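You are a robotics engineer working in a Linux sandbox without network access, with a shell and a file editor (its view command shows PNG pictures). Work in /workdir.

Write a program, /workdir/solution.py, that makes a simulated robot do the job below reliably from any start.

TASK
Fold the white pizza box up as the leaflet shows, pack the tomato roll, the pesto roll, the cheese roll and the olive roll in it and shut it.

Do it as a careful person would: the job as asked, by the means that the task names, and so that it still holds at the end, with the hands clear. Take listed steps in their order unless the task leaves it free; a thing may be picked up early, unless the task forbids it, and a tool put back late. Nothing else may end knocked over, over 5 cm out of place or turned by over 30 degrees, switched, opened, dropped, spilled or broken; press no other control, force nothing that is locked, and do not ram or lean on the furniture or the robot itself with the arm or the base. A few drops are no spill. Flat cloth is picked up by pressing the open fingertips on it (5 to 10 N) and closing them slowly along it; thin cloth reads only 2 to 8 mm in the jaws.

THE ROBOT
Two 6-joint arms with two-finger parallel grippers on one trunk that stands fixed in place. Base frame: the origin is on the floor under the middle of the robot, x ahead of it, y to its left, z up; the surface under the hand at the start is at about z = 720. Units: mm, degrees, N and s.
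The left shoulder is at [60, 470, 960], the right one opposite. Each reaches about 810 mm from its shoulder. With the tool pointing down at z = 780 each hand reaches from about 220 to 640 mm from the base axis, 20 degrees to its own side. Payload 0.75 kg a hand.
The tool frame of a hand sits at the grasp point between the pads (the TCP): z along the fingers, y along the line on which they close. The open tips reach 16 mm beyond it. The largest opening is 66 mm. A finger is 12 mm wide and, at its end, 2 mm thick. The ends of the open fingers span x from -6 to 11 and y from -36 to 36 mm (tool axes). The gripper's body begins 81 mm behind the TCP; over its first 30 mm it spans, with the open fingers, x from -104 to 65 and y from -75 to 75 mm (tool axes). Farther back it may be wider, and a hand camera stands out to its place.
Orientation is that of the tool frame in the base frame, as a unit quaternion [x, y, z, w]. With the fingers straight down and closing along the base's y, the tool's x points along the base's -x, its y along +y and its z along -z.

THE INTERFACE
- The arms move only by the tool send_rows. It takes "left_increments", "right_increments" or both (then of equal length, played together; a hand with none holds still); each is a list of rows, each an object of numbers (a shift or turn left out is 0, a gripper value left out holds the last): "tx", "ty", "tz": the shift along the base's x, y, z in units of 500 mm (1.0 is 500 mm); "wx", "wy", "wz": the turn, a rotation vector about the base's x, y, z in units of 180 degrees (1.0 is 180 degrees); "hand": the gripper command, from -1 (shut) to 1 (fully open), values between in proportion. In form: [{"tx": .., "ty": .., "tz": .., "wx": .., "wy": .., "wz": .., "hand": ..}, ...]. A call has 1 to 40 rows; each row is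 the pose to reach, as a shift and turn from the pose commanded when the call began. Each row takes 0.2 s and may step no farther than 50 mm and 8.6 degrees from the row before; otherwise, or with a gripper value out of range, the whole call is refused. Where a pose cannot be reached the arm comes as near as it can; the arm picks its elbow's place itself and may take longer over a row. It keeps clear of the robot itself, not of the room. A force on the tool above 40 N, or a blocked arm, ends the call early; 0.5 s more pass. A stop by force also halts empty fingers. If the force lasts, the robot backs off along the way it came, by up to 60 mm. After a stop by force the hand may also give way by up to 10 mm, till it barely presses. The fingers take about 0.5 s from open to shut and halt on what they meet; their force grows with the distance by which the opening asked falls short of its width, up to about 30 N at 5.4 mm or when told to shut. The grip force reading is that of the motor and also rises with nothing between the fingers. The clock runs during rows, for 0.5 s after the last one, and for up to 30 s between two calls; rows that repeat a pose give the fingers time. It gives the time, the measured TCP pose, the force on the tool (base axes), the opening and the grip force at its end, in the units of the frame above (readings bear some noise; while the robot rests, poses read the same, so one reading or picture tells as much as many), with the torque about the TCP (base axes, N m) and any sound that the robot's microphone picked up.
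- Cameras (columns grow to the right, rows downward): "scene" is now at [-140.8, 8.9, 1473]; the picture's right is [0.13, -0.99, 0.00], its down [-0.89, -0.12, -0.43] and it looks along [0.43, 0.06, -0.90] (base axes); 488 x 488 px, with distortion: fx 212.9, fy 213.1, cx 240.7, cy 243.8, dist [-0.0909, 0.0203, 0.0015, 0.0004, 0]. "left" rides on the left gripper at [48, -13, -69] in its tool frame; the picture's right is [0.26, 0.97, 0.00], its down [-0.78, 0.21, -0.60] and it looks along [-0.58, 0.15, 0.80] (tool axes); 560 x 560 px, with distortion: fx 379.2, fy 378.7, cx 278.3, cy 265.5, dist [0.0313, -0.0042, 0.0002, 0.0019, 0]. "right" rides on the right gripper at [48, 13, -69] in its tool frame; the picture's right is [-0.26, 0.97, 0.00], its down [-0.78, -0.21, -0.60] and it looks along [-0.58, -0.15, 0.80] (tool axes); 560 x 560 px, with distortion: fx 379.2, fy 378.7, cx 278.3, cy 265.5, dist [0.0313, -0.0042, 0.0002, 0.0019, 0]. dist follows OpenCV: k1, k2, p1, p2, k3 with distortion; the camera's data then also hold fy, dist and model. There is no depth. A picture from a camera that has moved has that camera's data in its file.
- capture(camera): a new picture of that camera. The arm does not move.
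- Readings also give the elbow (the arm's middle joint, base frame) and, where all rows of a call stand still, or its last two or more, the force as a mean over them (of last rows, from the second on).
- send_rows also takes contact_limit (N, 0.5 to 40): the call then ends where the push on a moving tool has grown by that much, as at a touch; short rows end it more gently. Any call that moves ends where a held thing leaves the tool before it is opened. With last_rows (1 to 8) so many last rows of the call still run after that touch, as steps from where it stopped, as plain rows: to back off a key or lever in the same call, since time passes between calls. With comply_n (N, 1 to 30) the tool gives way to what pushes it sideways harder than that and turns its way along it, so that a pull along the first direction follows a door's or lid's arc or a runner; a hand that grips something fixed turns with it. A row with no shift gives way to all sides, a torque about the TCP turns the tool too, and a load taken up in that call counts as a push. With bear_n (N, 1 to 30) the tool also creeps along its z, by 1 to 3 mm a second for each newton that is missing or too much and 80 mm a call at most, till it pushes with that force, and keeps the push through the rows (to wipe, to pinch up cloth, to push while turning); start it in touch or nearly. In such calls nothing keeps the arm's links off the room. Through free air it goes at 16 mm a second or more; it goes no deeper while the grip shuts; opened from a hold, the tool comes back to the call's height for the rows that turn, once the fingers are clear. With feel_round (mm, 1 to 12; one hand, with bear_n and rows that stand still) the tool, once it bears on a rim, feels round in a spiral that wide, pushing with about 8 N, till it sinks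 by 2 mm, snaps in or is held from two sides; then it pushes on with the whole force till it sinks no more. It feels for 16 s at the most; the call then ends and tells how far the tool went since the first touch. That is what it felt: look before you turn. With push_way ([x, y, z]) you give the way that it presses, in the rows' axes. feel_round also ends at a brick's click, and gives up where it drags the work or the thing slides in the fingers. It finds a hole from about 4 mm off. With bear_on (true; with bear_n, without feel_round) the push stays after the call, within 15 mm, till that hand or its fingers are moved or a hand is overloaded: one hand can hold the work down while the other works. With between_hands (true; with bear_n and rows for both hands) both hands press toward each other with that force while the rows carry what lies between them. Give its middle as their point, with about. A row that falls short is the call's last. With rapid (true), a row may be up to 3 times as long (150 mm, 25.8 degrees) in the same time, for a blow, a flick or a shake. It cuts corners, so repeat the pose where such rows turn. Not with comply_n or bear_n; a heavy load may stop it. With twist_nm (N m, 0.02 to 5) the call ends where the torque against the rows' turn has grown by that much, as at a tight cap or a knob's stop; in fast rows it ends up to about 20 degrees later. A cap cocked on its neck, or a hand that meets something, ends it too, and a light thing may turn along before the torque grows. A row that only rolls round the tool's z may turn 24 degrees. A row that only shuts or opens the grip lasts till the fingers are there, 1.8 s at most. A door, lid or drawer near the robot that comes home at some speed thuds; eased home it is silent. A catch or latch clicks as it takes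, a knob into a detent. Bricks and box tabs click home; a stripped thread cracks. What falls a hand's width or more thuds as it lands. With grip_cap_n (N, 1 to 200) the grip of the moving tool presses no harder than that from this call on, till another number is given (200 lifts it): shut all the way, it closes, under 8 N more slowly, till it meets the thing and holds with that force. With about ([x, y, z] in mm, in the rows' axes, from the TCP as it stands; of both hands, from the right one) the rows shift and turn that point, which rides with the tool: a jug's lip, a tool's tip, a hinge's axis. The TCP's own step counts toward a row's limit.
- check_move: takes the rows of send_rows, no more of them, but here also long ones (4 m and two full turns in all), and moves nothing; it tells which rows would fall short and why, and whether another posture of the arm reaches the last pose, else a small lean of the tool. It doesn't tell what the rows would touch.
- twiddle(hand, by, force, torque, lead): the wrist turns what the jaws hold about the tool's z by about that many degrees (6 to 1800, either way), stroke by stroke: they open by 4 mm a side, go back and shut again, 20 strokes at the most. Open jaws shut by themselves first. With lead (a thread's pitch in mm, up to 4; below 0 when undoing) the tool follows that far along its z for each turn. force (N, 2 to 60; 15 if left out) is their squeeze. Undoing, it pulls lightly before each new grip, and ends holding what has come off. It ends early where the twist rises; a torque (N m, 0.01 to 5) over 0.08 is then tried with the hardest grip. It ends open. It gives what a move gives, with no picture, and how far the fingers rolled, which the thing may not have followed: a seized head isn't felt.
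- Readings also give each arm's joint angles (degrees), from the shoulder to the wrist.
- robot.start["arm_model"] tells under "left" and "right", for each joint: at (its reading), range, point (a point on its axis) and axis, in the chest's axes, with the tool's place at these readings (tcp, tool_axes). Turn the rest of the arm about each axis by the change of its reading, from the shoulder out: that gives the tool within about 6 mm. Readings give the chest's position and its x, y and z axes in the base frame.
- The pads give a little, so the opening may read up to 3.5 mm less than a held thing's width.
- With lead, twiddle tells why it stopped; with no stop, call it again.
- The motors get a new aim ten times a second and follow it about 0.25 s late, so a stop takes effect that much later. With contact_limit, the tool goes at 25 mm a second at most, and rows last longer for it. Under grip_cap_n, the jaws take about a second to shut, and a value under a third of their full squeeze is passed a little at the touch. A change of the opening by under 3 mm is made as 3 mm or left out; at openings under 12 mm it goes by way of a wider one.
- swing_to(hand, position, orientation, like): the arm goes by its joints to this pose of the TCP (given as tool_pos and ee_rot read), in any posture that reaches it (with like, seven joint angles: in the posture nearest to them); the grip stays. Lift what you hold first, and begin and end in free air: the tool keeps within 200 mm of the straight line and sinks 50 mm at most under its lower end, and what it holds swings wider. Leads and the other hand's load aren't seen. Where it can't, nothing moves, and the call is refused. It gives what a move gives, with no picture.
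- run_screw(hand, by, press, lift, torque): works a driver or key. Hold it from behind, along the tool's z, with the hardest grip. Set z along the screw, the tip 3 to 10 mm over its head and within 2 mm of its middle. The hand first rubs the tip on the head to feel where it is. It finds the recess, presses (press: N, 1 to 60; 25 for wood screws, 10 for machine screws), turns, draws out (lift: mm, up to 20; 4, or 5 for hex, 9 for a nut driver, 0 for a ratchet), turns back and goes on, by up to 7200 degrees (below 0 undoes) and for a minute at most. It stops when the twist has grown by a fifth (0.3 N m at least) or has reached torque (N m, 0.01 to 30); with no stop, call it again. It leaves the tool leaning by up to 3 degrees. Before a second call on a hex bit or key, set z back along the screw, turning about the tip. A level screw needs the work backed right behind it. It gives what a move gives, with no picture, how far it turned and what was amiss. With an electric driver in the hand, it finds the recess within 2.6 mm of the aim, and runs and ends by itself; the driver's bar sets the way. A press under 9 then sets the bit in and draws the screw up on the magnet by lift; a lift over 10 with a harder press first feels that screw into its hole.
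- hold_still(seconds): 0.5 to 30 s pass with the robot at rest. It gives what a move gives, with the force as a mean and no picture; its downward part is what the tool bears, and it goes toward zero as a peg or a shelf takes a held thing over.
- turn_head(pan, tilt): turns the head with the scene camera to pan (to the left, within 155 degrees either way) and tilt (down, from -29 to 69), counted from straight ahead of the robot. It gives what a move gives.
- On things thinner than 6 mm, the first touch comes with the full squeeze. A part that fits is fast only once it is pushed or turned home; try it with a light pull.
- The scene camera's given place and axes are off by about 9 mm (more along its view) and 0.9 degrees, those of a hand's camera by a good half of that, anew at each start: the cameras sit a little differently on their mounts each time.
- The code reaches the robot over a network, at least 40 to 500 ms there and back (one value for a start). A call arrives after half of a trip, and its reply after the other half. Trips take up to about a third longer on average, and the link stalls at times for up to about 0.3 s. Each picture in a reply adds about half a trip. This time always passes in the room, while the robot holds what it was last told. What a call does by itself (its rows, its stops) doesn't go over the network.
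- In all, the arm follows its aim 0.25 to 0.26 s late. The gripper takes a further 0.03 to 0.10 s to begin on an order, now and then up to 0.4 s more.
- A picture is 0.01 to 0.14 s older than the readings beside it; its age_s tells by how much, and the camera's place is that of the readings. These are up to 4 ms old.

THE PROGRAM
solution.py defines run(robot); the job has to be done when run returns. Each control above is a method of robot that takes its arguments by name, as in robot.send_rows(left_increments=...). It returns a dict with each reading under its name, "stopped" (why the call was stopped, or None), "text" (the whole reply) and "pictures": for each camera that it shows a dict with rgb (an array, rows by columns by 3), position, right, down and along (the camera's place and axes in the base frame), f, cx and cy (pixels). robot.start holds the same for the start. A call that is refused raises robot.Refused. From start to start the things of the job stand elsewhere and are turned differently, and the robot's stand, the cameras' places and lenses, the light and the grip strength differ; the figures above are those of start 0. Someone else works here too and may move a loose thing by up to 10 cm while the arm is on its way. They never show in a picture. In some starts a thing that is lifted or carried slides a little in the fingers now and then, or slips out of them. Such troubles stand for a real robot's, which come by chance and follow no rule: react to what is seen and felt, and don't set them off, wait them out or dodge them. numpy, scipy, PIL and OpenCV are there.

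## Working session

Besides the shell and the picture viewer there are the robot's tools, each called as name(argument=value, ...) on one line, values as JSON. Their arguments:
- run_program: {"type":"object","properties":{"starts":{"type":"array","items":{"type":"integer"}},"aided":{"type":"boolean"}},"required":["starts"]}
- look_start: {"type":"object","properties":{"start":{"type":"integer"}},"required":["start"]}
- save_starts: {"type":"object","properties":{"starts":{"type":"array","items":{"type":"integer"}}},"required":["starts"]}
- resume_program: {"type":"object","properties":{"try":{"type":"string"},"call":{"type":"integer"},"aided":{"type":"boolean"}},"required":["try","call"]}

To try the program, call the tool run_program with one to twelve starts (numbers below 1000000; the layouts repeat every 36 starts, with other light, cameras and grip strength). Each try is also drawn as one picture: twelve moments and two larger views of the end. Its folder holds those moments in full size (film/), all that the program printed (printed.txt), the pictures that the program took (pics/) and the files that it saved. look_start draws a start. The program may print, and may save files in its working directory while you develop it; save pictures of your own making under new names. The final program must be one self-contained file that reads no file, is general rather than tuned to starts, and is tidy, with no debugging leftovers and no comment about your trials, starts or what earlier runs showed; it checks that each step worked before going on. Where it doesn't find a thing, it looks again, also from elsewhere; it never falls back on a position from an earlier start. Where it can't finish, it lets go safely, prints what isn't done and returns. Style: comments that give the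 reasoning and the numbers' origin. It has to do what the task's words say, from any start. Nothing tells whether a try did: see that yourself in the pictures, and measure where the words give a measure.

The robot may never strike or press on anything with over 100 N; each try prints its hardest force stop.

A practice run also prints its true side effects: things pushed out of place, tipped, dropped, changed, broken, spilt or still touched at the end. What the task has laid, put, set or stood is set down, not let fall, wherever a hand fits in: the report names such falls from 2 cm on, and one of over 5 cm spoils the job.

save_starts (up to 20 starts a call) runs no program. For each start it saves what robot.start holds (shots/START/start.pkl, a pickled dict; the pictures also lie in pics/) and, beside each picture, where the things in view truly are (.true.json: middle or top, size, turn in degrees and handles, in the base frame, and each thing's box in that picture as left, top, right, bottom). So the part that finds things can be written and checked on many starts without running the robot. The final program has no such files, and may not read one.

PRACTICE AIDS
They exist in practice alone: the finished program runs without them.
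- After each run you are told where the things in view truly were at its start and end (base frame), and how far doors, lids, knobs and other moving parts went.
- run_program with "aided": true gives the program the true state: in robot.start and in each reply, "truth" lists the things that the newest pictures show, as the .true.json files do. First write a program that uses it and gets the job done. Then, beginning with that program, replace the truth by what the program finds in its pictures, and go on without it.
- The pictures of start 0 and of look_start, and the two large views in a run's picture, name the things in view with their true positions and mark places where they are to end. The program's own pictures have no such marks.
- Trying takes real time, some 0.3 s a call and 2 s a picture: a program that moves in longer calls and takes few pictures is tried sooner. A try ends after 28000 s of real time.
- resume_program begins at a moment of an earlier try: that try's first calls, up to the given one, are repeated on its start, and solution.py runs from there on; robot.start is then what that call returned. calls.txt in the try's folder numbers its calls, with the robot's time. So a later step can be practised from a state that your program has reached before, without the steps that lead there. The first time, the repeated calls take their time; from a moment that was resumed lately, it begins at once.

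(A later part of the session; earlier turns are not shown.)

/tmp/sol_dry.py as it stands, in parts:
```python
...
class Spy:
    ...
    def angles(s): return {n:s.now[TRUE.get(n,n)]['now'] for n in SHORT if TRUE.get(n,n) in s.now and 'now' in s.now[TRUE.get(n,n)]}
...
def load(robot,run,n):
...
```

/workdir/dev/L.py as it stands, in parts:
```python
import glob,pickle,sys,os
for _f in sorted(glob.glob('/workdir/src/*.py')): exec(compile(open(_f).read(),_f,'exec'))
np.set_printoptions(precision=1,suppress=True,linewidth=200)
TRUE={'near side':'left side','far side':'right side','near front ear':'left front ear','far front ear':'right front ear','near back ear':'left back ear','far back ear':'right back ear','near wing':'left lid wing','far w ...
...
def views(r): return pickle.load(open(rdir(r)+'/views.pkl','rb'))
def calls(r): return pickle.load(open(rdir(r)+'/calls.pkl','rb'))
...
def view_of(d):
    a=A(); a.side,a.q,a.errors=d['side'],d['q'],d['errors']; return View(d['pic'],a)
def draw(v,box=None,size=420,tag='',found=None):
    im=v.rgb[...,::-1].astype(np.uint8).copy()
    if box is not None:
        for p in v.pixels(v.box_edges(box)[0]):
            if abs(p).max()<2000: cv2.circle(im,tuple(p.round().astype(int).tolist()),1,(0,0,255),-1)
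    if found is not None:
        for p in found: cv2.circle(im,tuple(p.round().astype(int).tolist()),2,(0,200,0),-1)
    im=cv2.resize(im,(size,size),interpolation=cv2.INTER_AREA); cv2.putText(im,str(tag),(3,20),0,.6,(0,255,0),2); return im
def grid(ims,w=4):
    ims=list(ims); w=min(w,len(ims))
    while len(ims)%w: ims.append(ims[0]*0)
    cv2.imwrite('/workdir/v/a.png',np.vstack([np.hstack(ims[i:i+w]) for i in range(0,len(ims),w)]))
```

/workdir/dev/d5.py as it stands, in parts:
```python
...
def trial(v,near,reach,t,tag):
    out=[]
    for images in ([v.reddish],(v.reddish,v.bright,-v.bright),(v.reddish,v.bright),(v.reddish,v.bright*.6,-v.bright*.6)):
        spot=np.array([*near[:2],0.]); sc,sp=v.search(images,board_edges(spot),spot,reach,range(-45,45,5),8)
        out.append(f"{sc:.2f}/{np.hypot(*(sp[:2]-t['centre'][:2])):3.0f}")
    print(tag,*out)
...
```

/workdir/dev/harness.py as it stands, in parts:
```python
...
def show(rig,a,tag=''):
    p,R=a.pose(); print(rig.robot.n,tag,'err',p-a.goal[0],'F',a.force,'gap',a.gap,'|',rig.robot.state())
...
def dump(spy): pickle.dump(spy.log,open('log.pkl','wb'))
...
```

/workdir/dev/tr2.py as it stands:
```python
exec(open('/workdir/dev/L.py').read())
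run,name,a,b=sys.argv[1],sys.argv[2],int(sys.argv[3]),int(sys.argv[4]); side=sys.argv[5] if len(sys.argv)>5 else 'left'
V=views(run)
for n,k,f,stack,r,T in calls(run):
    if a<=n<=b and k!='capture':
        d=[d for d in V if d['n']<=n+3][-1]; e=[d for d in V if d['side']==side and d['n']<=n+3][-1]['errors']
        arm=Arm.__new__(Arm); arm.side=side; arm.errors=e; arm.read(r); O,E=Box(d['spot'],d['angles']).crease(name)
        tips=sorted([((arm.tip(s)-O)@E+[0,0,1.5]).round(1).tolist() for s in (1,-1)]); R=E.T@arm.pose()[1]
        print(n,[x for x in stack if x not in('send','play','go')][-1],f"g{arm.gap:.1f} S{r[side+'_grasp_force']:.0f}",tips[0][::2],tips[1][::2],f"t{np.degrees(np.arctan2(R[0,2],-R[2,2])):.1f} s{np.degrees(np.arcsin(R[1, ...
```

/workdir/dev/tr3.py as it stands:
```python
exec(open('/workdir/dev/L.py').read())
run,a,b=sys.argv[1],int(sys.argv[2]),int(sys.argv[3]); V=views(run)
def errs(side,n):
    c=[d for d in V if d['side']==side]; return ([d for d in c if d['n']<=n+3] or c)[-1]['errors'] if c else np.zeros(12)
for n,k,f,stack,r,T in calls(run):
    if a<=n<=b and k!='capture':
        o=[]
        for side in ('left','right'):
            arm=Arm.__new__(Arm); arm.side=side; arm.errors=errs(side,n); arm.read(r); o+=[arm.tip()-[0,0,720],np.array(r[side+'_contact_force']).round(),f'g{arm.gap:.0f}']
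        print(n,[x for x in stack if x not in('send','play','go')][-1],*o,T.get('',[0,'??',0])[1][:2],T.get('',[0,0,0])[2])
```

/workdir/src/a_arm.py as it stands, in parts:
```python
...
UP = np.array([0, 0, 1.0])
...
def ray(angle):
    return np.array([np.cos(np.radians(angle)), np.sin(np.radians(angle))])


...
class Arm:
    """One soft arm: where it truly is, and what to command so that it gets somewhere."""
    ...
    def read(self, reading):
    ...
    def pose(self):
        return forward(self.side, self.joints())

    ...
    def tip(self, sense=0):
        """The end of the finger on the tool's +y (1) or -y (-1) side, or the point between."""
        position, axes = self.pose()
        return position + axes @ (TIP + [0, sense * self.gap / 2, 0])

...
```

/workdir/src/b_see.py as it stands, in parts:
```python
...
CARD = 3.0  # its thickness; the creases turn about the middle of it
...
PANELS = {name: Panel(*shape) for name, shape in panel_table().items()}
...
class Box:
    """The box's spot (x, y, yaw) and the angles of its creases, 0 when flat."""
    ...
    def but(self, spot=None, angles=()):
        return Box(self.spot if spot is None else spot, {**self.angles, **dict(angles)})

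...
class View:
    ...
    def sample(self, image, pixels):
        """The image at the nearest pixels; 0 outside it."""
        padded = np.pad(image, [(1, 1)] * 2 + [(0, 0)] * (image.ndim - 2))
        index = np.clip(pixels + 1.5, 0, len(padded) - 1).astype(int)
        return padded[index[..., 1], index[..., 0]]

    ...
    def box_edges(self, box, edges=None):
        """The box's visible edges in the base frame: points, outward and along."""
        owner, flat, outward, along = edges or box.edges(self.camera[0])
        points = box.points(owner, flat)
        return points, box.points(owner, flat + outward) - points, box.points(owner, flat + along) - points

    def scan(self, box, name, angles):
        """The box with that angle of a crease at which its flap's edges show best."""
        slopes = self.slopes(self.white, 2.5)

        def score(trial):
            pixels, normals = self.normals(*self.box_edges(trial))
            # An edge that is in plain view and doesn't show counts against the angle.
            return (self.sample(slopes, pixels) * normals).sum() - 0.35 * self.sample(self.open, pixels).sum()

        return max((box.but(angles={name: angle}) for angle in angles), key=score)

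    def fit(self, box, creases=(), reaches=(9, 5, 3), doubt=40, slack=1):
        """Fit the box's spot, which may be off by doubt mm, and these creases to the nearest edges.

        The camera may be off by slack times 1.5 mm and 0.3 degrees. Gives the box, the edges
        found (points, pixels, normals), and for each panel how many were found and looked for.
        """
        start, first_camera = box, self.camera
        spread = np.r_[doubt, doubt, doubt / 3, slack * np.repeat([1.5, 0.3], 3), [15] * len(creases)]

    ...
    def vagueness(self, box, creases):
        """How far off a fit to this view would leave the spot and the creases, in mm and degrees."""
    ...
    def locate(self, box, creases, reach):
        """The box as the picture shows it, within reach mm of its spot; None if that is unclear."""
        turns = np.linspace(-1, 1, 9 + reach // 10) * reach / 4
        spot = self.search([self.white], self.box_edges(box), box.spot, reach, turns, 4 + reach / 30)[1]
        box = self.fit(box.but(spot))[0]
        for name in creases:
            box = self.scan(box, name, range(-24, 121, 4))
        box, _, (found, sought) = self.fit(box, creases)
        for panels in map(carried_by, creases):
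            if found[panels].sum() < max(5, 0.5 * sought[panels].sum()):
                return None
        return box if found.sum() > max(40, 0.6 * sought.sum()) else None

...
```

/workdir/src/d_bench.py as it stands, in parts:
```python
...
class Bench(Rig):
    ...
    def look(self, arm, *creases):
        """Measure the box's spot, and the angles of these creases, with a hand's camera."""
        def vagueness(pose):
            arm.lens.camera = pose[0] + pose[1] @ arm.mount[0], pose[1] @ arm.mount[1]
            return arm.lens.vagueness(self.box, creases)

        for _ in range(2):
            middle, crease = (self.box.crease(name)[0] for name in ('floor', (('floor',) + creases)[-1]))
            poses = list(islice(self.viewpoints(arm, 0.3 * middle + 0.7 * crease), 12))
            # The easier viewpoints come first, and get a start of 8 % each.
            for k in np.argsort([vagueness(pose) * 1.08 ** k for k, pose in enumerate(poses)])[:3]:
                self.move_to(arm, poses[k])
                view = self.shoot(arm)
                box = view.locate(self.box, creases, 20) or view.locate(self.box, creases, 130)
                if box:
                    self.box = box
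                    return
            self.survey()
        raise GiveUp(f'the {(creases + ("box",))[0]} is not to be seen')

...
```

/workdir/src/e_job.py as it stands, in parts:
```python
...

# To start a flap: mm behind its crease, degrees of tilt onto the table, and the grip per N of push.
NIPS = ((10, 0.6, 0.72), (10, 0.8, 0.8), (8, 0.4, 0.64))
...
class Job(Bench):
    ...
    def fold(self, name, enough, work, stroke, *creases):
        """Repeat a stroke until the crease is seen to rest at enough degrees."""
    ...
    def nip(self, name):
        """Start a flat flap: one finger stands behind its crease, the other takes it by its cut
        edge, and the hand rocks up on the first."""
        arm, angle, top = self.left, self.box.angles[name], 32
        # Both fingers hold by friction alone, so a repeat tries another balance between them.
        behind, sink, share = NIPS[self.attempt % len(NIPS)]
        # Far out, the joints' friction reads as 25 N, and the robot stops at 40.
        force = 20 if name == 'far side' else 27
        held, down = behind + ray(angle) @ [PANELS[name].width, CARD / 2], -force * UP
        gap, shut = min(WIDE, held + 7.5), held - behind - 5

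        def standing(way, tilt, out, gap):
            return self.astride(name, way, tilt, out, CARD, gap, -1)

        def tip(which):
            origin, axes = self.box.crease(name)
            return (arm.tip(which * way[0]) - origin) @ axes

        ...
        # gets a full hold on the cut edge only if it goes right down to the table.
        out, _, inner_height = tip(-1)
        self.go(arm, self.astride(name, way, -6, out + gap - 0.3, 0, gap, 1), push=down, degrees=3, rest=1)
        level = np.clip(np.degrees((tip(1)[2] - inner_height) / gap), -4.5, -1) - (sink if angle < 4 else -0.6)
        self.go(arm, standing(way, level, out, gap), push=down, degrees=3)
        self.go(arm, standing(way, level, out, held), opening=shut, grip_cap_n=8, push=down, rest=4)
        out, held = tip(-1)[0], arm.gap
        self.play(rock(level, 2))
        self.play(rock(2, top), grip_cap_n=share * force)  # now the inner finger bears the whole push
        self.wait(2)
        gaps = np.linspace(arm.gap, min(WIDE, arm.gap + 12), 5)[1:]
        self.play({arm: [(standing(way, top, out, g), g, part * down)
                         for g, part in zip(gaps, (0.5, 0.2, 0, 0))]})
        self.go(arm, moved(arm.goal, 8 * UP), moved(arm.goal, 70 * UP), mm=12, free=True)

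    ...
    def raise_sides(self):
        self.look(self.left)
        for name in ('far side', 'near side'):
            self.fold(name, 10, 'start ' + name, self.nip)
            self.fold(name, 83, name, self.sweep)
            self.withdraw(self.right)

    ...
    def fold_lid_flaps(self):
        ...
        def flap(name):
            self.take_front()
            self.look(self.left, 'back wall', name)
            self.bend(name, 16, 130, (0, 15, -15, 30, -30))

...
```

```bash
cd /workdir && python3 dev/tr2.py 077:127 'near side' 152 162;  python3 dev/tr2.py 077:127 'near side' 171 177; python3 dev/tr2.py 077:127 'far side' 90 99; python3 dev/tr3.py 077:127 412 456
```

```text
152 touch_down g65.9 S0 [-13.0, 10.3] [52.9, 10.2] t-0.0 s-0.2 [-4.  4.  5.] 0.0 [504.0, 224.0]
153 touch_down g65.5 S0 [-10.5, 3.8] [55.0, 3.8] t-0.1 s-0.2 [-4.  3. 12.] 0.0 [504.0, 224.0]
154 touch_down g65.9 S0 [-10.4, 3.5] [55.5, 3.3] t-0.2 s-0.2 [-7.  6. 26.] 0.0 [504.0, 224.0]
155 nip g64.3 S0 [-8.5, 6.8] [55.5, 0.3] t-5.7 s-0.3 [-17.  12.  31.] 0.0 [504.0, 224.0]
156 nip g64.5 S0 [-8.8, 4.4] [55.6, 0.7] t-3.4 s0.0 [ 6. -3. 26.] 0.0 [504.0, 224.0]
157 nip g56.0 S6 [-5.0, 3.4] [50.9, 0.4] t-3.0 s-0.2 [ 9. -6. 31.] 0.0 [504.0, 224.0]
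158 nip g55.9 S6 [-5.1, 3.7] [50.8, 5.2] t1.5 s0.2 [ 7. -5. 24.] 5.0 [504.0, 224.0]
159 nip g54.5 S0 [-6.3, 4.4] [45.8, 20.7] t17.3 s-0.4 [-11.   7.   4.] 5.0 [506.0, 223.0]
160 wait g54.5 S0 [-6.5, 4.0] [45.6, 20.0] t17.1 s-0.3 [-13.   7.   2.] 5.0 [506.0, 223.0]
161 nip g65.7 S0 [-4.6, 5.3] [51.6, 39.4] t31.2 s0.1 [-4.  1. -3.] 5.0 [506.0, 224.0]
162 nip g65.7 S0 [-1.2, 69.7] [54.5, 104.7] t32.2 s-0.2 [ 3. -2. -8.] 5.0 [506.0, 224.0]
171 nip g63.6 S0 [-7.7, 6.4] [55.6, 0.5] t-5.4 s-0.0 [-18.  11.  28.] 5.0 [505.0, 224.0]
172 nip g65.9 S0 [-8.2, 3.6] [57.6, 1.3] t-2.0 s-0.3 [ 8. -6. 26.] 5.0 [505.0, 224.0]
173 nip g58.9 S7 [-8.2, 3.5] [50.7, 1.6] t-1.8 s-0.1 [ 5. -2. 26.] 5.1 [505.0, 224.0]
174 nip g58.7 S6 [-8.2, 3.4] [50.5, 5.4] t2.0 s-0.2 [ 9. -8. 28.] 9.6 [505.0, 224.0]
175 nip g52.6 S0 [-4.7, 4.4] [46.6, 16.2] t13.0 s-0.1 [-9.  6.  3.] 5.4 [509.0, 223.0]
176 wait g51.9 S0 [-4.8, 4.0] [45.8, 15.5] t12.7 s-0.1 [-13.   9.   2.] 5.4 [509.0, 223.0]
177 nip g63.7 S0 [-7.2, 5.0] [47.1, 38.2] t31.4 s-0.0 [-15.   7.  -4.] 5.4 [511.0, 223.0]
90 touch_down g65.9 S0 [-10.2, 3.7] [55.7, 4.1] t0.3 s0.1 [ 7. -4. 11.] 0.0 [414.0, 230.0]
91 touch_down g64.5 S0 [-10.5, 3.3] [54.0, 3.4] t0.0 s0.2 [ 6. -4. 22.] 0.0 [413.0, 230.0]
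92 nip g65.0 S0 [-10.1, 7.0] [54.6, 0.6] t-5.6 s0.2 [-18.   9.  23.] 0.0 [413.0, 230.0]
93 nip g65.1 S0 [-10.1, 3.5] [54.9, 0.4] t-2.8 s0.1 [ 18. -11.  25.] 0.0 [413.0, 230.0]
94 nip g59.1 S6 [-8.7, 3.3] [50.4, 0.9] t-2.3 s-0.1 [ 25. -11.  24.] 0.4 [413.0, 230.0]
95 nip g58.9 S6 [-8.6, 3.4] [50.2, 5.4] t1.9 s-0.0 [14. -7. 24.] 5.4 [413.0, 230.0]
96 nip g46.1 S0 [-6.4, 4.1] [32.9, 28.3] t31.6 s0.4 [11. -9. 19.] 12.6 [411.0, 230.0]
97 wait g46.1 S0 [-6.4, 4.1] [32.9, 28.3] t31.6 s0.4 [11. -9. 20.] 12.6 [411.0, 230.0]
98 nip g58.2 S0 [-6.9, 5.2] [42.3, 36.3] t32.3 s0.0 [-13.   9.   8.] 12.6 [411.0, 230.0]
99 nip g58.4 S0 [-6.9, 73.9] [42.5, 105.1] t32.3 s-0.1 [-2.  2. -8.] 12.6 [411.0, 230.0]
413 rise [300.4 316.1 252. ] [-12.  10.  -4.] g66 [486.5  78.2  73.6] [ 2.  3. -7.] g30 [416.0, 252.0] 0.0
414 travel [300.4 316.1 252. ] [-11.  10.  -4.] g66 [360.6  85.4  76. ] [12. 20. -6.] g30 [416.0, 252.0] 0.0
416 travel [300.4 316.1 252. ] [-11.  11.  -4.] g66 [389.4  47.1 103.7] [-0.  3. -8.] g66 [416.0, 252.0] 0.0
418 travel [300.4 316.1 252. ] [-12.  10.  -3.] g66 [285.5  86.2 102.8] [ 7. 16. -5.] g66 [416.0, 252.0] 0.0
420 travel [300.4 316.1 252. ] [-11.  12.  -4.] g66 [269.6  77.  200.1] [-10. -26.  -6.] g66 [416.0, 252.0] 0.0
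422 travel [336.7 470.2 284.1] [13. -2.  5.] g66 [269.4  77.1 200.3] [-10. -26.  -6.] g66 [416.0, 252.0] 0.0
423 travel [336.6 470.1 284.2] [14. -1.  5.] g66 [ 336.4 -471.2  283.8] [12.  0.  3.] g66 [416.0, 252.0] 0.0
425 travel [336.6 470.2 284.2] [13. -1.  5.] g66 [386.8  64.2 101.7] [-2. -4.  4.] g66 [416.0, 252.0] 0.0
427 travel [336.6 470.2 284.2] [14. -1.  4.] g66 [284.3  99.9 102.2] [10. 21. -5.] g66 [416.0, 252.0] 0.0
429 travel [336.6 470.2 284.2] [14. -1.  5.] g66 [233.4  45.1 254.3] [-0.  0. -9.] g66 [416.0, 252.0] 0.0
431 travel [336.6 470.2 284.2] [13. -1.  5.] g66 [363.7  83.6  72.9] [2. 5. 4.] g30 [416.0, 252.0] 0.0
432 touch_down [336.6 470.2 284.2] [13.  0.  5.] g66 [363.5  82.6  28.6] [ -9. -15.   5.] g30 [416.0, 252.0] 0.0
433 touch_down [336.6 470.2 284.2] [14. -0.  5.] g66 [363.1  79.5  13.3] [1. 4. 5.] g30 [416.0, 252.0] 0.0
434 touch_down [336.6 470.2 284.2] [13. -1.  6.] g66 [361.3  76.6   4.8] [2. 6. 7.] g30 [416.0, 253.0] 0.0
435 touch_down [336.6 470.2 284.2] [14. -2.  5.] g66 [361.3  76.6   4.5] [ 0.  1. 12.] g30 [416.0, 253.0] 0.0
436 travel [507.4 121.7  94.4] [-14.  11.   2.] g44 [361.2  76.4   4.5] [ 1.  1. 13.] g30 [416.0, 252.0] 0.0
438 travel [314.5 155.6 193.2] [ 11. -13.  -3.] g66 [361.1  76.4   4.5] [-0. -0. 12.] g30 [416.0, 252.0] 0.0
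440 travel [379.3 385.3 192.9] [14. -6.  0.] g66 [361.1  76.4   4.5] [-1.  1. 12.] g30 [416.0, 252.0] 0.0
442 travel [497.3 144.9 103.4] [-14.  10.   2.] g44 [361.1  76.4   4.5] [ 0.  1. 13.] g30 [416.0, 252.0] 0.0
443 travel [503.6 123.7  94. ] [-14.  10.   4.] g44 [361.1  76.4   4.5] [-0.  1. 13.] g30 [416.0, 252.0] 0.0
444 pinch [504.4 123.   30.3] [-8.  5.  6.] g44 [361.1  76.4   4.4] [ 0.  0. 12.] g30 [416.0, 252.0] 0.0
445 grip [504.5 122.   29.3] [-4.  2.  4.] g2 [361.1  76.4   4.4] [ 1.  1. 12.] g30 [416.0, 252.0] 0.0
446 bend [479.7 180.1  31.3] [ 15. -29.  -6.] g22 [358.1  78.    4.6] [-0.  3. 13.] g30 [430.0, 270.0] -5.0
447 wait [490.9 200.2  32.7] [ 12. -11.  -3.] g2 [357.2  76.4   1.6] [-0.  1. 13.] g30 [554.0, 290.0] -66.0
448 bend [471.3 174.4  26.7] [16. -4.  3.] g6 [357.6  76.1   1.5] [-2.  2. 14.] g29 [436.0, 272.0] -14.0
449 grip [468.9 167.5  26.8] [10. -6.  0.] g22 [357.4  76.2   1.6] [-0.  2. 13.] g29 [438.0, 271.0] -14.0
450 bend [465.  167.   82.4] [-3.  2. -8.] g22 [357.4  76.2   1.6] [ 1.  2. 12.] g29 [438.0, 271.0] -14.0
451 travel [261.3 170.2 120.3] [ 2. -2.  5.] g66 [357.4  76.2   1.7] [-0.  2. 13.] g29 [438.0, 271.0] -14.0
453 travel [344.9 234.9 211.7] [-13.   8.  -4.] g66 [357.4  76.2   1.7] [-1.  1. 12.] g29 [438.0, 271.0] -14.0
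455 travel [446.8 326.8 210.4] [-15.   6.  -2.] g66 [357.4  76.2   1.7] [ 0.  2. 13.] g29 [438.0, 271.0] -14.0
```

View /workdir/runs/077_start127/film.png

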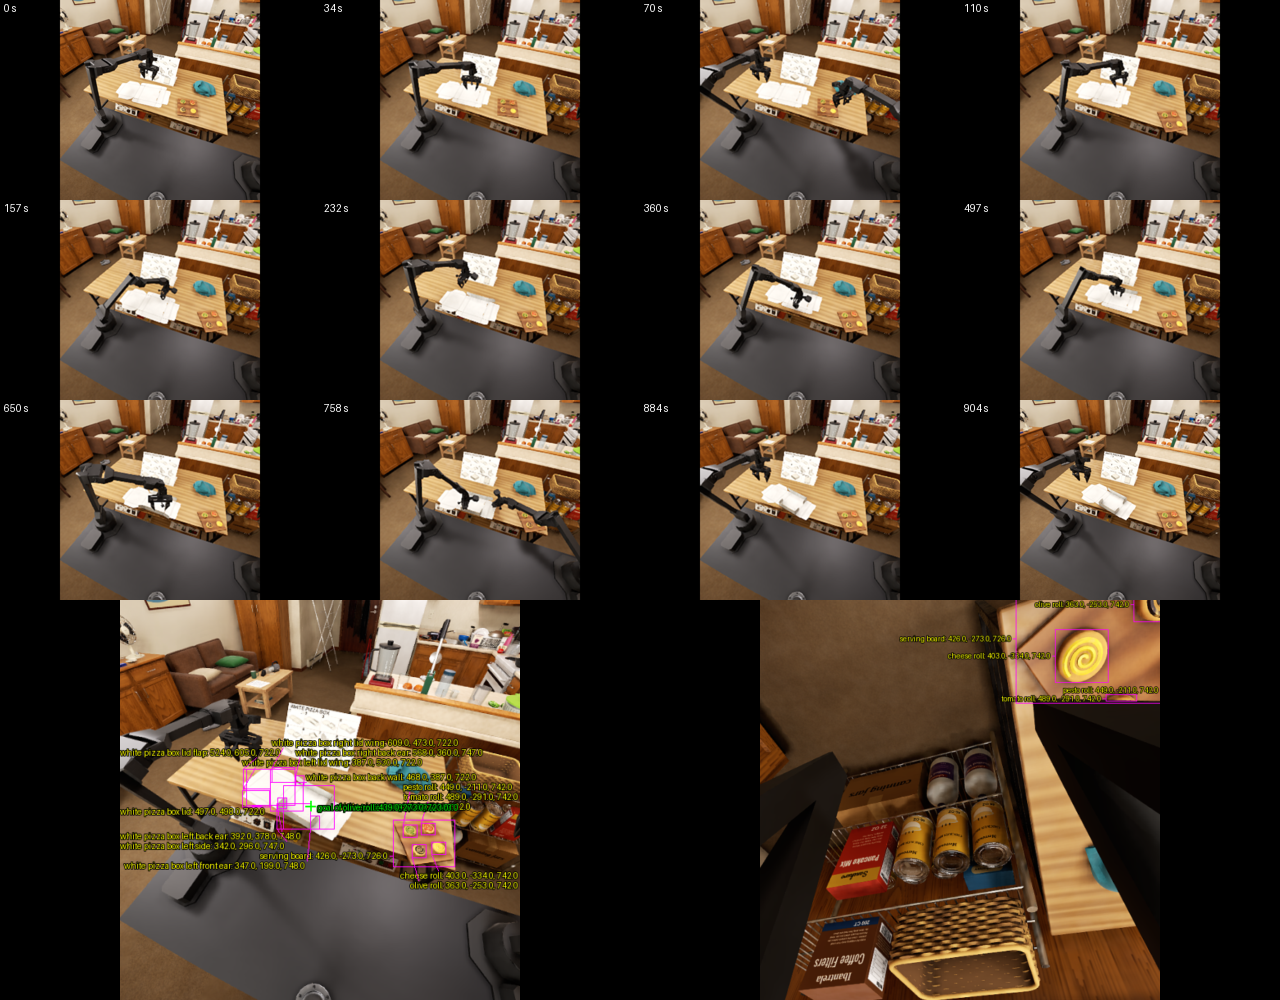

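```bash
cd /workdir && cat > /tmp/t.py <<'E'
exec(open('/workdir/dev/L.py').read())
V=views('077:127')
ims=[]
for d in V:
    if d['n'] in (116,117,118,120,355,401,412,415) or (112<d['n']<119):
        v=view_of(d); b=Box(d['spot'],d['angles']); print(d['n'],d['why'],{k:round(x) for k,x in d['angles'].items() if abs(x)>1})
        ims.append(draw(v,b,500,d['n']))
grid(ims[:6],3)
E
python3 /tmp/t.py
```

```text
118 ['raise_sides', 'fold', 'g', 'look'] {'far side': 86}
355 ['raise_sides', 'fold', 'g', 'look'] {'far side': 107, 'near side': 86}
401 ['turn_in_ears', 'fold', 'g', 'look'] {'far side': 107, 'near side': 90, 'near front ear': 88}
412 ['turn_in_ears', 'fold', 'g', 'look'] {'far side': 107, 'near side': 90, 'near front ear': 87, 'near back ear': 88}
415 ['stroke', 'hold', 'land', 'hover'] {'far side': 107, 'near side': 90, 'near front ear': 87, 'near back ear': 89}
```

View /workdir/v/a.png

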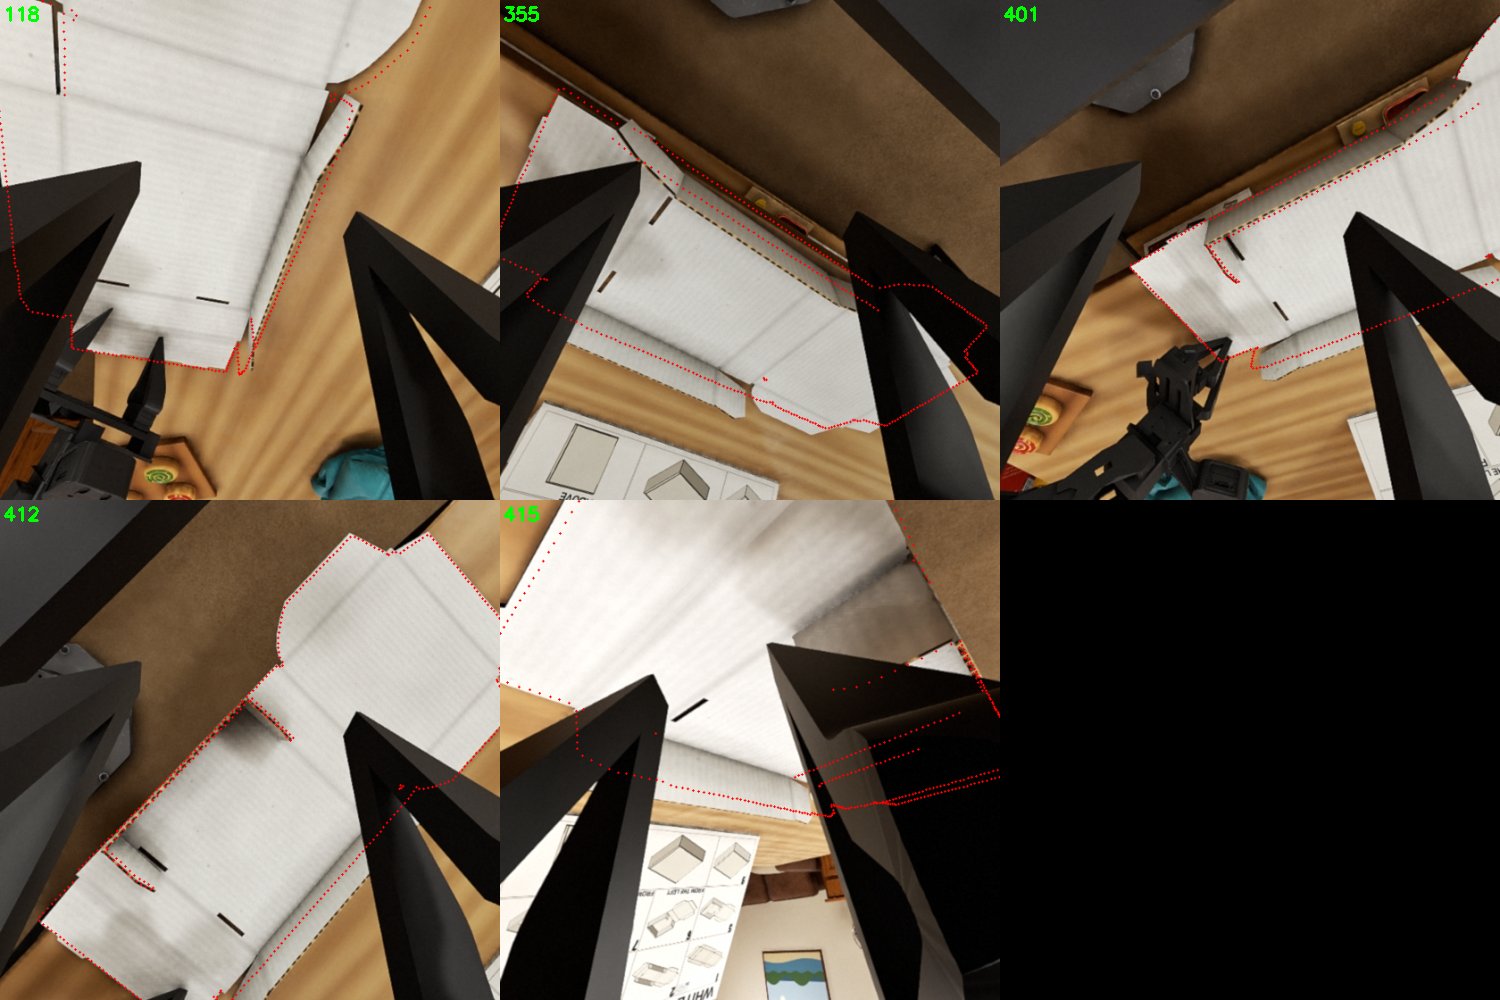

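```bash
cd /workdir && cat > dev/sub.py <<'E'
def sub(f,a,b):
    f='/workdir/src/'+{'a':'a_arm','b':'b_see','c':'c_food','d':'d_bench','e':'e_job'}[f]+'.py'
    s=open(f).read(); assert s.count(a)==1,(f,a,s.count(a)); open(f,'w').write(s.replace(a,b))
def cut(f,a,b,new):
    "replace from a up to (not including) b"
    f='/workdir/src/'+{'a':'a_arm','b':'b_see','c':'c_food','d':'d_bench','e':'e_job'}[f]+'.py'
    s=open(f).read(); assert s.count(a)==1,(f,a,s.count(a)); i=s.index(a); j=s.index(b,i); open(f,'w').write(s[:i]+new+s[j:])
E
python3 - <<'E'
exec(open('/workdir/dev/sub.py').read())
cut('b','    def scan(self, box, name, angles):','    def fit(','''    def scan(self, box, name):
        """The box with that angle of a crease at which its flap's edges show best."""
        slopes = self.slopes(self.white, 2.5)

        def score(trial):
            pixels, normals = self.normals(*self.box_edges(trial))
            # An edge that is in plain view and doesn't show counts against the angle, and so
            # does a difference from what is expected.
            return ((self.sample(slopes, pixels) * normals).sum() - 0.35 * self.sample(self.open, pixels).sum()
                    - abs(trial.angles[name] - box.angles[name]) / 12)

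        return max((box.but(angles={name: angle}) for angle in range(-20, 93, 4)), key=score)

''')
sub('b',"box = self.scan(box, name, range(-24, 121, 4))","box = self.scan(box, name)")
sub('b',"for panels in map(carried_by, creases):","for panels in map(carried_by, creases[:1]):")
sub('d',"""        \"\"\"Measure the box's spot, and the angles of these creases, with a hand's camera.\"\"\"""","""        \"\"\"Measure the box's spot and these creases with a hand's camera; the first has to show.\"\"\"""")
sub('d',"return arm.lens.vagueness(self.box, creases)","return arm.lens.vagueness(self.box, creases[:1])")
sub('d',"for name in ('floor', (('floor',) + creases)[-1]))","for name in ('floor', (creases + ('floor',))[0]))")
sub('e',"self.look(self.left, 'back wall', name)","self.look(self.left, name, 'back wall')")
sub('e',"""        for name in ('far side', 'near side'):
            self.fold(name, 10, 'start ' + name, self.nip)
            self.fold(name, 83, name, self.sweep)
""","""        for side in ('far', 'near'):
            name = side + ' side'
            self.fold(name, 10, 'start ' + name, self.nip)
            # The deep fold bends the ears back a little, where they meet the front and back walls.
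            self.fold(name, 83, name, self.sweep, side + ' front ear', side + ' back ear')
""")
cut('e',"# To start a flap","SLOTS","""# To start a flap: mm behind its crease, degrees of tilt onto the table, and the grip in N.
NIPS = ((10, 0.6, 15), (10, 0.8, 17), (8, 0.4, 13))
""")
cut('e',"        behind, sink, share = NIPS","        gap, shut","""        behind, sink, squeeze = NIPS[self.attempt % len(NIPS)]
        force = 20  # the joints' friction reads as up to 25 N more, and the robot stops at 40
        held, down = behind + ray(angle) @ [PANELS[name].width, CARD / 2], -force * UP
""")
sub('e',"grip_cap_n=share * force","grip_cap_n=squeeze")
E
cat > /tmp/t.py <<'E'
exec(open('/workdir/dev/L.py').read())
import time
for run in ('077:127','076:111'):
  for d in views(run):
    if d['why'][-1]=='look' and 'fold' in d['why'] and d['angles']['far side']>80:
        T={n:d['truth'][TRUE.get(n,n)]['now'] for n in PANELS if TRUE.get(n,n) in d['truth'] and 'now' in d['truth'][TRUE.get(n,n)]}
        if d['n'] not in (118,120,355): continue
        side='near' if d['n']==355 else 'far'; a=dict(d['angles']); 
        if side=='near': a.update({'far side':88,'far front ear':-13,'far back ear':-13})
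        cr=(side+' side',side+' front ear',side+' back ear'); t=time.time()
        b=view_of(d).locate(Box(d['spot'],a),cr,20); print(run,d['n'],b and (b.spot,[(round(b.angles[c]),T.get(c)) for c in cr]),time.time()-t)
E
python3 /tmp/t.py; ls runs/077*/ck* | sed 's/.*ck_//' | sort -n | tr '\n' ' '
```

```text
077:127 118 (array([403.3, 234. ,  -0. ]), [(88, 88.2), (-14, -12.9), (-13, -13.0)]) 0.5284912586212158
077:127 355 (array([435.9, 227. ,  -3.3]), [(89, 88.0), (-12, -12.3), (-8, -12.4)]) 0.6103053092956543
076:111 120 (array([383.8, 224.2, -27.8]), [(89, 89.0), (-15, -15.4), (-17, -15.8)]) 0.555823564529419
34.pkl 61.pkl 63.pkl 74.pkl 85.pkl 101.pkl 118.pkl 125.pkl 134.pkl 139.pkl 148.pkl 164.pkl 180.pkl 196.pkl 212.pkl 217.pkl 226.pkl 242.pkl 258.pkl 274.pkl 279.pkl 288.pkl 304.pkl 309.pkl 318.pkl 336.pkl 355.pkl 357.pkl 376.pkl 385.pkl 401.pkl 412.pkl 430.pkl 441.pkl 
```

```bash
cd /workdir && python3 - <<'E'
import pickle,glob
f=glob.glob('/workdir/runs/077*')[0]+'/ck_412.pkl'; s=pickle.load(open(f,'rb')); s['box'][1].update({'far side':88,'far front ear':-13,'far back ear':-13}); pickle.dump(s,open(f,'wb'))
E
dev/mk - 077_start127 412
```

```text
(no output)
```

resume_program(try="077_start127", call=412, aided=true)

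```text
start 127: the program ran to its end; ended at 1546 s after 385 calls; force stops 9, the hardest at 44 N; side effects: roll board was pushed out of place; roll pesto was dropped, not set down; pesto roll was let fall 6 cm into its place; picture: runs/078_start127/film.png
truly, at the start (base frame, mm): white pizza box middle [538.0, 346.0, 721.0], turned 5.0 degrees; tomato roll middle [553.0, -86.0, 742.0], turned -78.0 degrees; white pizza box inside top [538.0, 348.0, 723.0], turned 5.0 degrees; pesto roll middle [535.0, 2.0, 742.0], turned 2.0 degrees; cheese roll middle [459.0, -105.0, 742.0], turned 82.0 degrees; olive roll middle [441.0, -17.0, 742.0], turned 162.0 degrees; white pizza box left side middle [414.0, 336.0, 721.0], turned to 0.0 degrees (shut 90.0, open 0.0); white pizza box left front ear middle [424.0, 216.0, 721.0], turned to -0.0 degrees (shut 90.0, open 0.0); white pizza box front wall middle [548.0, 226.0, 721.0], turned to -0.0 degrees (shut 90.0, open 0.0); white pizza box wall top middle [550.0, 198.0, 721.0], turned to -0.0 degrees (shut 90.0, open 0.0); white pizza box left back ear middle [405.0, 455.0, 721.0], turned to 0.0 degrees (shut 90.0, open 0.0); white pizza box back wall middle [529.0, 465.0, 721.0], turned to -0.0 degrees (shut 90.0, open 0.0); white pizza box inner wall middle [553.0, 169.0, 721.0], turned to -0.0 degrees (shut 90.0, open 0.0); white pizza box right side middle [663.0, 356.0, 721.0], turned to 0.0 degrees (shut 90.0, open 0.0); white pizza box right front ear middle [672.0, 236.0, 721.0], turned to -0.0 degrees (shut 90.0, open 0.0); white pizza box right back ear middle [653.0, 475.0, 721.0], turned to 0.0 degrees (shut 90.0, open 0.0)
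truly, at the end (base frame, mm): white pizza box middle [435.0, 17.0, 721.0], turned -1.0 degrees; tomato roll middle [478.0, 59.0, 733.0], turned -84.0 degrees; white pizza box inside top [435.0, 19.0, 723.0], turned -1.0 degrees; pesto roll middle [445.0, -126.0, 730.0], turned 34.0 degrees; cheese roll middle [404.0, -331.0, 742.0], turned 96.0 degrees; olive roll middle [365.0, -249.0, 742.0], turned 176.0 degrees; white pizza box wall top middle [434.0, -74.0, 773.0], turned to 81.3 degrees (shut 90.0, open 0.0); white pizza box front wall middle [434.0, -77.0, 747.0], turned to 89.5 degrees (shut 90.0, open 0.0); white pizza box inner wall middle [434.0, -70.0, 748.0], turned to 97.8 degrees (shut 90.0, open 0.0); white pizza box right side middle [535.0, 17.0, 747.0], turned to 88.9 degrees (shut 90.0, open 0.0); serving board middle [428.0, -269.0, 726.0], turned -64.0 degrees; white pizza box left side middle [336.0, 18.0, 747.0], turned to 88.9 degrees (shut 90.0, open 0.0); white pizza box lid flap middle [438.0, 296.0, 868.0], turned to 75.4 degrees (shut 90.0, open 0.0); white pizza box right back ear middle [507.0, 108.0, 748.0], turned to 89.6 degrees (shut 90.0, open 0.0); white pizza box left back ear middle [365.0, 109.0, 748.0], turned to 89.6 degrees (shut 90.0, open 0.0); white pizza box back wall middle [436.0, 133.0, 736.0], turned to 34.3 degrees (shut 90.0, open 0.0)
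truly, parts that move: white pizza box left side turns from 90 (shut) to 0 (open) degrees: 0 at the start, 0 to 147.7 on the way, 88.9 at the end; white pizza box left front ear turns from 90 (shut) to 0 (open) degrees: -0 at the start, -27.8 to 150.5 on the way, 89.6 at the end; white pizza box front wall turns from 90 (shut) to 0 (open) degrees: -0 at the start, -1.8 to 90.6 on the way, 89.5 at the end; white pizza box wall top turns from 90 (shut) to 0 (open) degrees: -0 at the start, -0.1 to 86.4 on the way, 81.3 at the end; white pizza box left back ear turns from 90 (shut) to 0 (open) degrees: 0 at the start, -27.8 to 158 on the way, 89.6 at the end; white pizza box back wall turns from 90 (shut) to 0 (open) degrees: -0 at the start, -0.9 to 35.2 on the way, 34.3 at the end; white pizza box inner wall turns from 90 (shut) to 0 (open) degrees: -0 at the start, -0.1 to 109.4 on the way, 97.8 at the end; white pizza box right side turns from 90 (shut) to 0 (open) degrees: 0 at the start, 0 to 148 on the way, 88.9 at the end
49) 431lookl [-5  4  1] FFE88/88; bend(F17 max156) 443lookl [-6  3  0] FBE89/88;
== turn_in_ears ck445 t854 [413.0, 251.0] y1 FS88 FFE88 FBE88 NS88 NFE88 NBE88
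 nip(F31 max27) 461lookl [-6  4  0] IW8/9; nip(F34 max38) 477lookl [-6  4  0] IW14/16; carry_by_side(F22) 487lookl [-7  3  0]; 502cal [ 1.2  0.7 -0.4 -2.5  0.2 -0.7] [417.7  76.5   0.8];
== start_inner_wall ck502 t955 [423.0, 74.0] y0 IW16 FS88 FFE88 NS86 NFE88 NBE88
  ! 516 ['lock_front', 'roll_front'] stopped in row 3 (right hand): the held thing left the tool; []
 roll_front(F31)  ! 538 ['land', 'touch_down']  ['heard: click, click']
 seat_front(F27) 545lookl [-3  3  0] FW88/90;
== lock_front ck545 t1035 [421.0, 74.0] y0 FW90 WT84 IW96 FS89 FFE90 FBE83 NS89 NFE90 NBE88
 nip(F34 max0) 561lookl [-3  3  0] LF-1/nan; nip(F31 max0) 577lookl [-4  3  0] LF-1/nan;  ! 590 ['fold', 'nip'] stopped in row 2 (left hand): the force on the tool passed i []
 nip(F35 max35) 593lookl [-3  3  0] LF13/nan; 600lookl [-4  4  1]; lift_lid(F24 max0) 610lookl [-2  3  1] BW36/35 L-2/nan LF20/nan;
== raise_back ck610 t1165 [426.0, 35.0] y0 FW90 WT83 IW98 BW35 FS89 FFE90 FBE90 NS89 NFE90 NBE90
 613lookl [-3  3  0]; bend(F22 max149) 628lookl [-3  3  0] FWG83/nan; 631lookl [-3  4  0]; bend(F20 max152) 642lookl [-3  4  1] NWG90/nan; 645lookl [-1  4  0]; 647lookl [-3  4  0] LF-0/1 BW35/nan; bend(F21 max128) 658lookl [-3  7  0] LF78/nan;
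== fold_lid_flaps ck662 t1300 [434.0, 10.0] y0 L-1 LF75 FWG87 NWG88
 664lookr [-3  4  0]; 667board [ 432. -268.   27.] [426.0, -273.0]; move_roll(F26) 680lookr [-3  4  0]; 683board [ 432. -268.   27.] [426.0, -273.0];  ! 690 ['pack', 'move_roll'] stopped in row 7 (right hand): the held thing left the tool; []
 move_roll(F14) 694lookr [-3  4  0]; 697board [ 425. -272.   27.] [426.0, -273.0]; move_roll(F25) 707lookr [-3  4  0]; 710board [ 432. -268.   26.] [426.0, -272.0]; move_roll(F28) 720lookr [-3  4  0]; 723board [ 426. -270.   26.] [426.0, -272.0]; move_roll(F24) 733lookr [-4  4  0]; 736board [ 426. -270.   27.] [426.0, -271.0]; move_roll(F25) 747lookr [-4  4  0]; 750board [ 433. -266.   27.] [427.0, -271.0]; move_roll(F27) 760lookr [-4  5  0]; 763board [ 434. -266.   26.] [427.0, -271.0]; move_roll(F21) 773lookr [-4  4  1]; 776board [ 432. -266.   27.] [427.0, -270.0]; move_roll(F22) 786lookr [-4  4  1]; 789board [ 433. -266.   26.] [427.0, -270.0]; move_roll(F18)
FAILED 797 GiveUp('only 1 rolls are in the box') ['pack:1595'] [435.0, 17.0] y-1 FW90 WT81 IW98 LF75 FS89 FFE90 FBE90 NS89 NFE90
```

```bash
cd /workdir && cat > dev/tr5.py <<'E'
exec(open('/workdir/dev/L.py').read())
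run,a,b=sys.argv[1],int(sys.argv[2]),int(sys.argv[3]); V=views(run)
e=[d for d in V if d['side']=='right'][-1]['errors']
for n,k,f,stack,r,T in calls(run):
    if a<=n<=b and k!='capture':
        arm=Arm.__new__(Arm); arm.side='right'; arm.errors=e; arm.read(r); R=arm.pose()[1]
        print(n,[x for x in stack if x not in('send','play','go')][-1],arm.tip()-[0,0,720],f"lean{np.degrees(np.arccos(-R[2,2])):.0f}",np.array(r['right_contact_force']).round(),f"g{arm.gap:.1f} S{r['right_grasp_force']:.1f}",*[k[0]+str([int(x) for x in t[1]]) for k,t in T.items() if 'roll' in k],(r['stopped'] or '')[:50])
E
python3 dev/tr5.py 078:127 668 680; python3 dev/tr5.py 078:127 684 706
```

```text
668 travel [ 482.9 -284.3   82.5] lean30 [-12.  -2.   4.] g65.7 S0.0 t[489, -291, 742] p[449, -211, 742] c[403, -334, 742] o[363, -253, 742] 
670 move_roll [ 486.4 -286.9   41.6] lean30 [-8. -1.  6.] g65.7 S0.1 t[489, -291, 742] p[449, -211, 742] c[403, -334, 742] o[363, -253, 742] 
671 move_roll [ 487.3 -287.3   18.8] lean30 [-8. -2.  6.] g65.7 S0.0 t[489, -291, 742] p[449, -211, 742] c[403, -334, 742] o[363, -253, 742] 
672 grip [ 488.4 -288.    17.7] lean30 [-12.  -1.   5.] g46.8 S1.7 t[490, -291, 742] p[449, -211, 742] c[403, -334, 742] o[363, -253, 742] 
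673 move_roll [ 488.4 -288.    73.1] lean30 [-0. -0. -9.] g46.8 S1.6 t[489, -291, 797] p[449, -211, 742] c[403, -334, 742] o[363, -253, 742] 
674 move_roll [472.4  54.6  72.6] lean30 [-16. -19.   2.] g45.5 S3.1 t[476, 51, 793] p[449, -211, 742] c[403, -334, 742] o[363, -253, 742] 
675 move_roll [472.6  56.1  21.1] lean30 [-13. -18.   5.] g45.5 S2.3 t[477, 53, 742] p[449, -211, 742] c[403, -334, 742] o[363, -253, 742] 
676 move_roll [472.9  56.8  12.1] lean30 [-14. -18.   7.] g45.5 S2.3 t[477, 53, 733] p[449, -211, 742] c[403, -334, 742] o[363, -253, 742] 
677 grip [474.   58.1  11.5] lean30 [-16. -20.   5.] g62.4 S0.0 t[478, 53, 733] p[449, -211, 742] c[403, -334, 742] o[363, -253, 742] 
678 rise [474.6  59.5  83.3] lean30 [-0. -1. -8.] g62.4 S0.1 t[478, 53, 733] p[449, -211, 742] c[403, -334, 742] o[363, -253, 742] 
679 travel [322.2 -62.8 192.5] lean5 [12. 18. -0.] g65.9 S0.0 t[478, 53, 733] p[449, -211, 742] c[403, -334, 742] o[363, -253, 742] 
684 travel [ 444.3 -210.3   79.4] lean15 [-11.  -8.   3.] g65.9 S0.1 t[478, 53, 733] p[449, -211, 742] c[403, -334, 742] o[363, -253, 742] 
686 move_roll [ 448.5 -209.4   40.1] lean15 [-9. -6.  5.] g65.9 S0.1 t[478, 53, 733] p[449, -211, 742] c[403, -334, 742] o[363, -253, 742] 
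687 move_roll [ 448.9 -208.5   16.1] lean15 [-8. -6.  6.] g65.9 S0.0 t[478, 53, 733] p[449, -211, 742] c[403, -334, 742] o[363, -253, 742] 
688 grip [ 451.6 -207.5   16.6] lean15 [-4. -2.  4.] g47.0 S3.4 t[478, 53, 733] p[449, -210, 742] c[403, -334, 742] o[363, -253, 742] 
689 move_roll [ 450.1 -208.7   71. ] lean15 [ -2.  -1. -10.] g46.5 S2.6 t[478, 53, 733] p[447, -211, 797] c[403, -334, 742] o[363, -253, 742] 
690 move_roll [415.2 -59.8  70.9] lean15 [-0. -0.  0.] g29.1 S0.0 t[478, 53, 733] p[436, -128, 730] c[403, -334, 742] o[363, -253, 742] stopped in row 7 (right hand): the held thing left
691 grip [414.4 -60.8  70.5] lean15 [-6. -8. -1.] g62.2 S0.1 t[478, 53, 733] p[436, -128, 730] c[403, -334, 742] o[363, -253, 742] 
692 rise [414.7 -62.2 138.8] lean15 [ 0. -1. -8.] g62.2 S0.0 t[478, 53, 733] p[436, -128, 730] c[403, -334, 742] o[363, -253, 742] 
693 travel [322.1 -65.3 190.4] lean5 [ 0. -1. -8.] g65.9 S0.1 t[478, 53, 733] p[436, -128, 730] c[403, -334, 742] o[363, -253, 742] 
696 travel [ 300.6 -297.6  202.3] lean5 [ 9.  6. -1.] g65.9 S0.1 t[478, 53, 733] p[436, -128, 730] c[403, -334, 742] o[363, -253, 742] 
698 travel [ 432.9 -130.4   68.2] lean15 [-10. -10.   4.] g65.9 S0.1 t[478, 53, 733] p[436, -128, 730] c[403, -334, 742] o[363, -253, 742] 
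700 move_roll [ 433.  -125.7   28.5] lean15 [ -9. -10.   5.] g65.9 S0.1 t[478, 53, 733] p[436, -128, 730] c[403, -334, 742] o[363, -253, 742] 
701 move_roll [ 433.9 -123.8   10.8] lean15 [-14. -12.  16.] g65.9 S0.1 t[478, 55, 733] p[436, -128, 730] c[403, -334, 742] o[363, -253, 742] 
702 grip [ 440.3 -125.2   10.6] lean16 [ -6. -10.  13.] g51.2 S1.9 t[478, 55, 733] p[438, -131, 730] c[403, -334, 742] o[363, -253, 742] 
703 move_roll [ 434.2 -124.3   71. ] lean15 [-1. -1. -9.] g34.2 S0.1 t[478, 55, 733] p[437, -130, 730] c[403, -334, 742] o[363, -253, 742] 
704 grip [ 433.8 -124.4   71.8] lean15 [-3. -1. -8.] g62.2 S0.0 t[478, 55, 733] p[437, -130, 730] c[403, -334, 742] o[363, -253, 742] 
705 rise [ 432.8 -124.3  140.5] lean15 [-1. -1. -8.] g62.2 S0.0 t[478, 55, 733] p[437, -130, 730] c[403, -334, 742] o[363, -253, 742] 
706 travel [322.3 -65.  190.4] lean5 [-11. -16.  -3.] g65.9 S0.0 t[478, 55, 733] p[437, -130, 730] c[403, -334, 742] o[363, -253, 742] 
```

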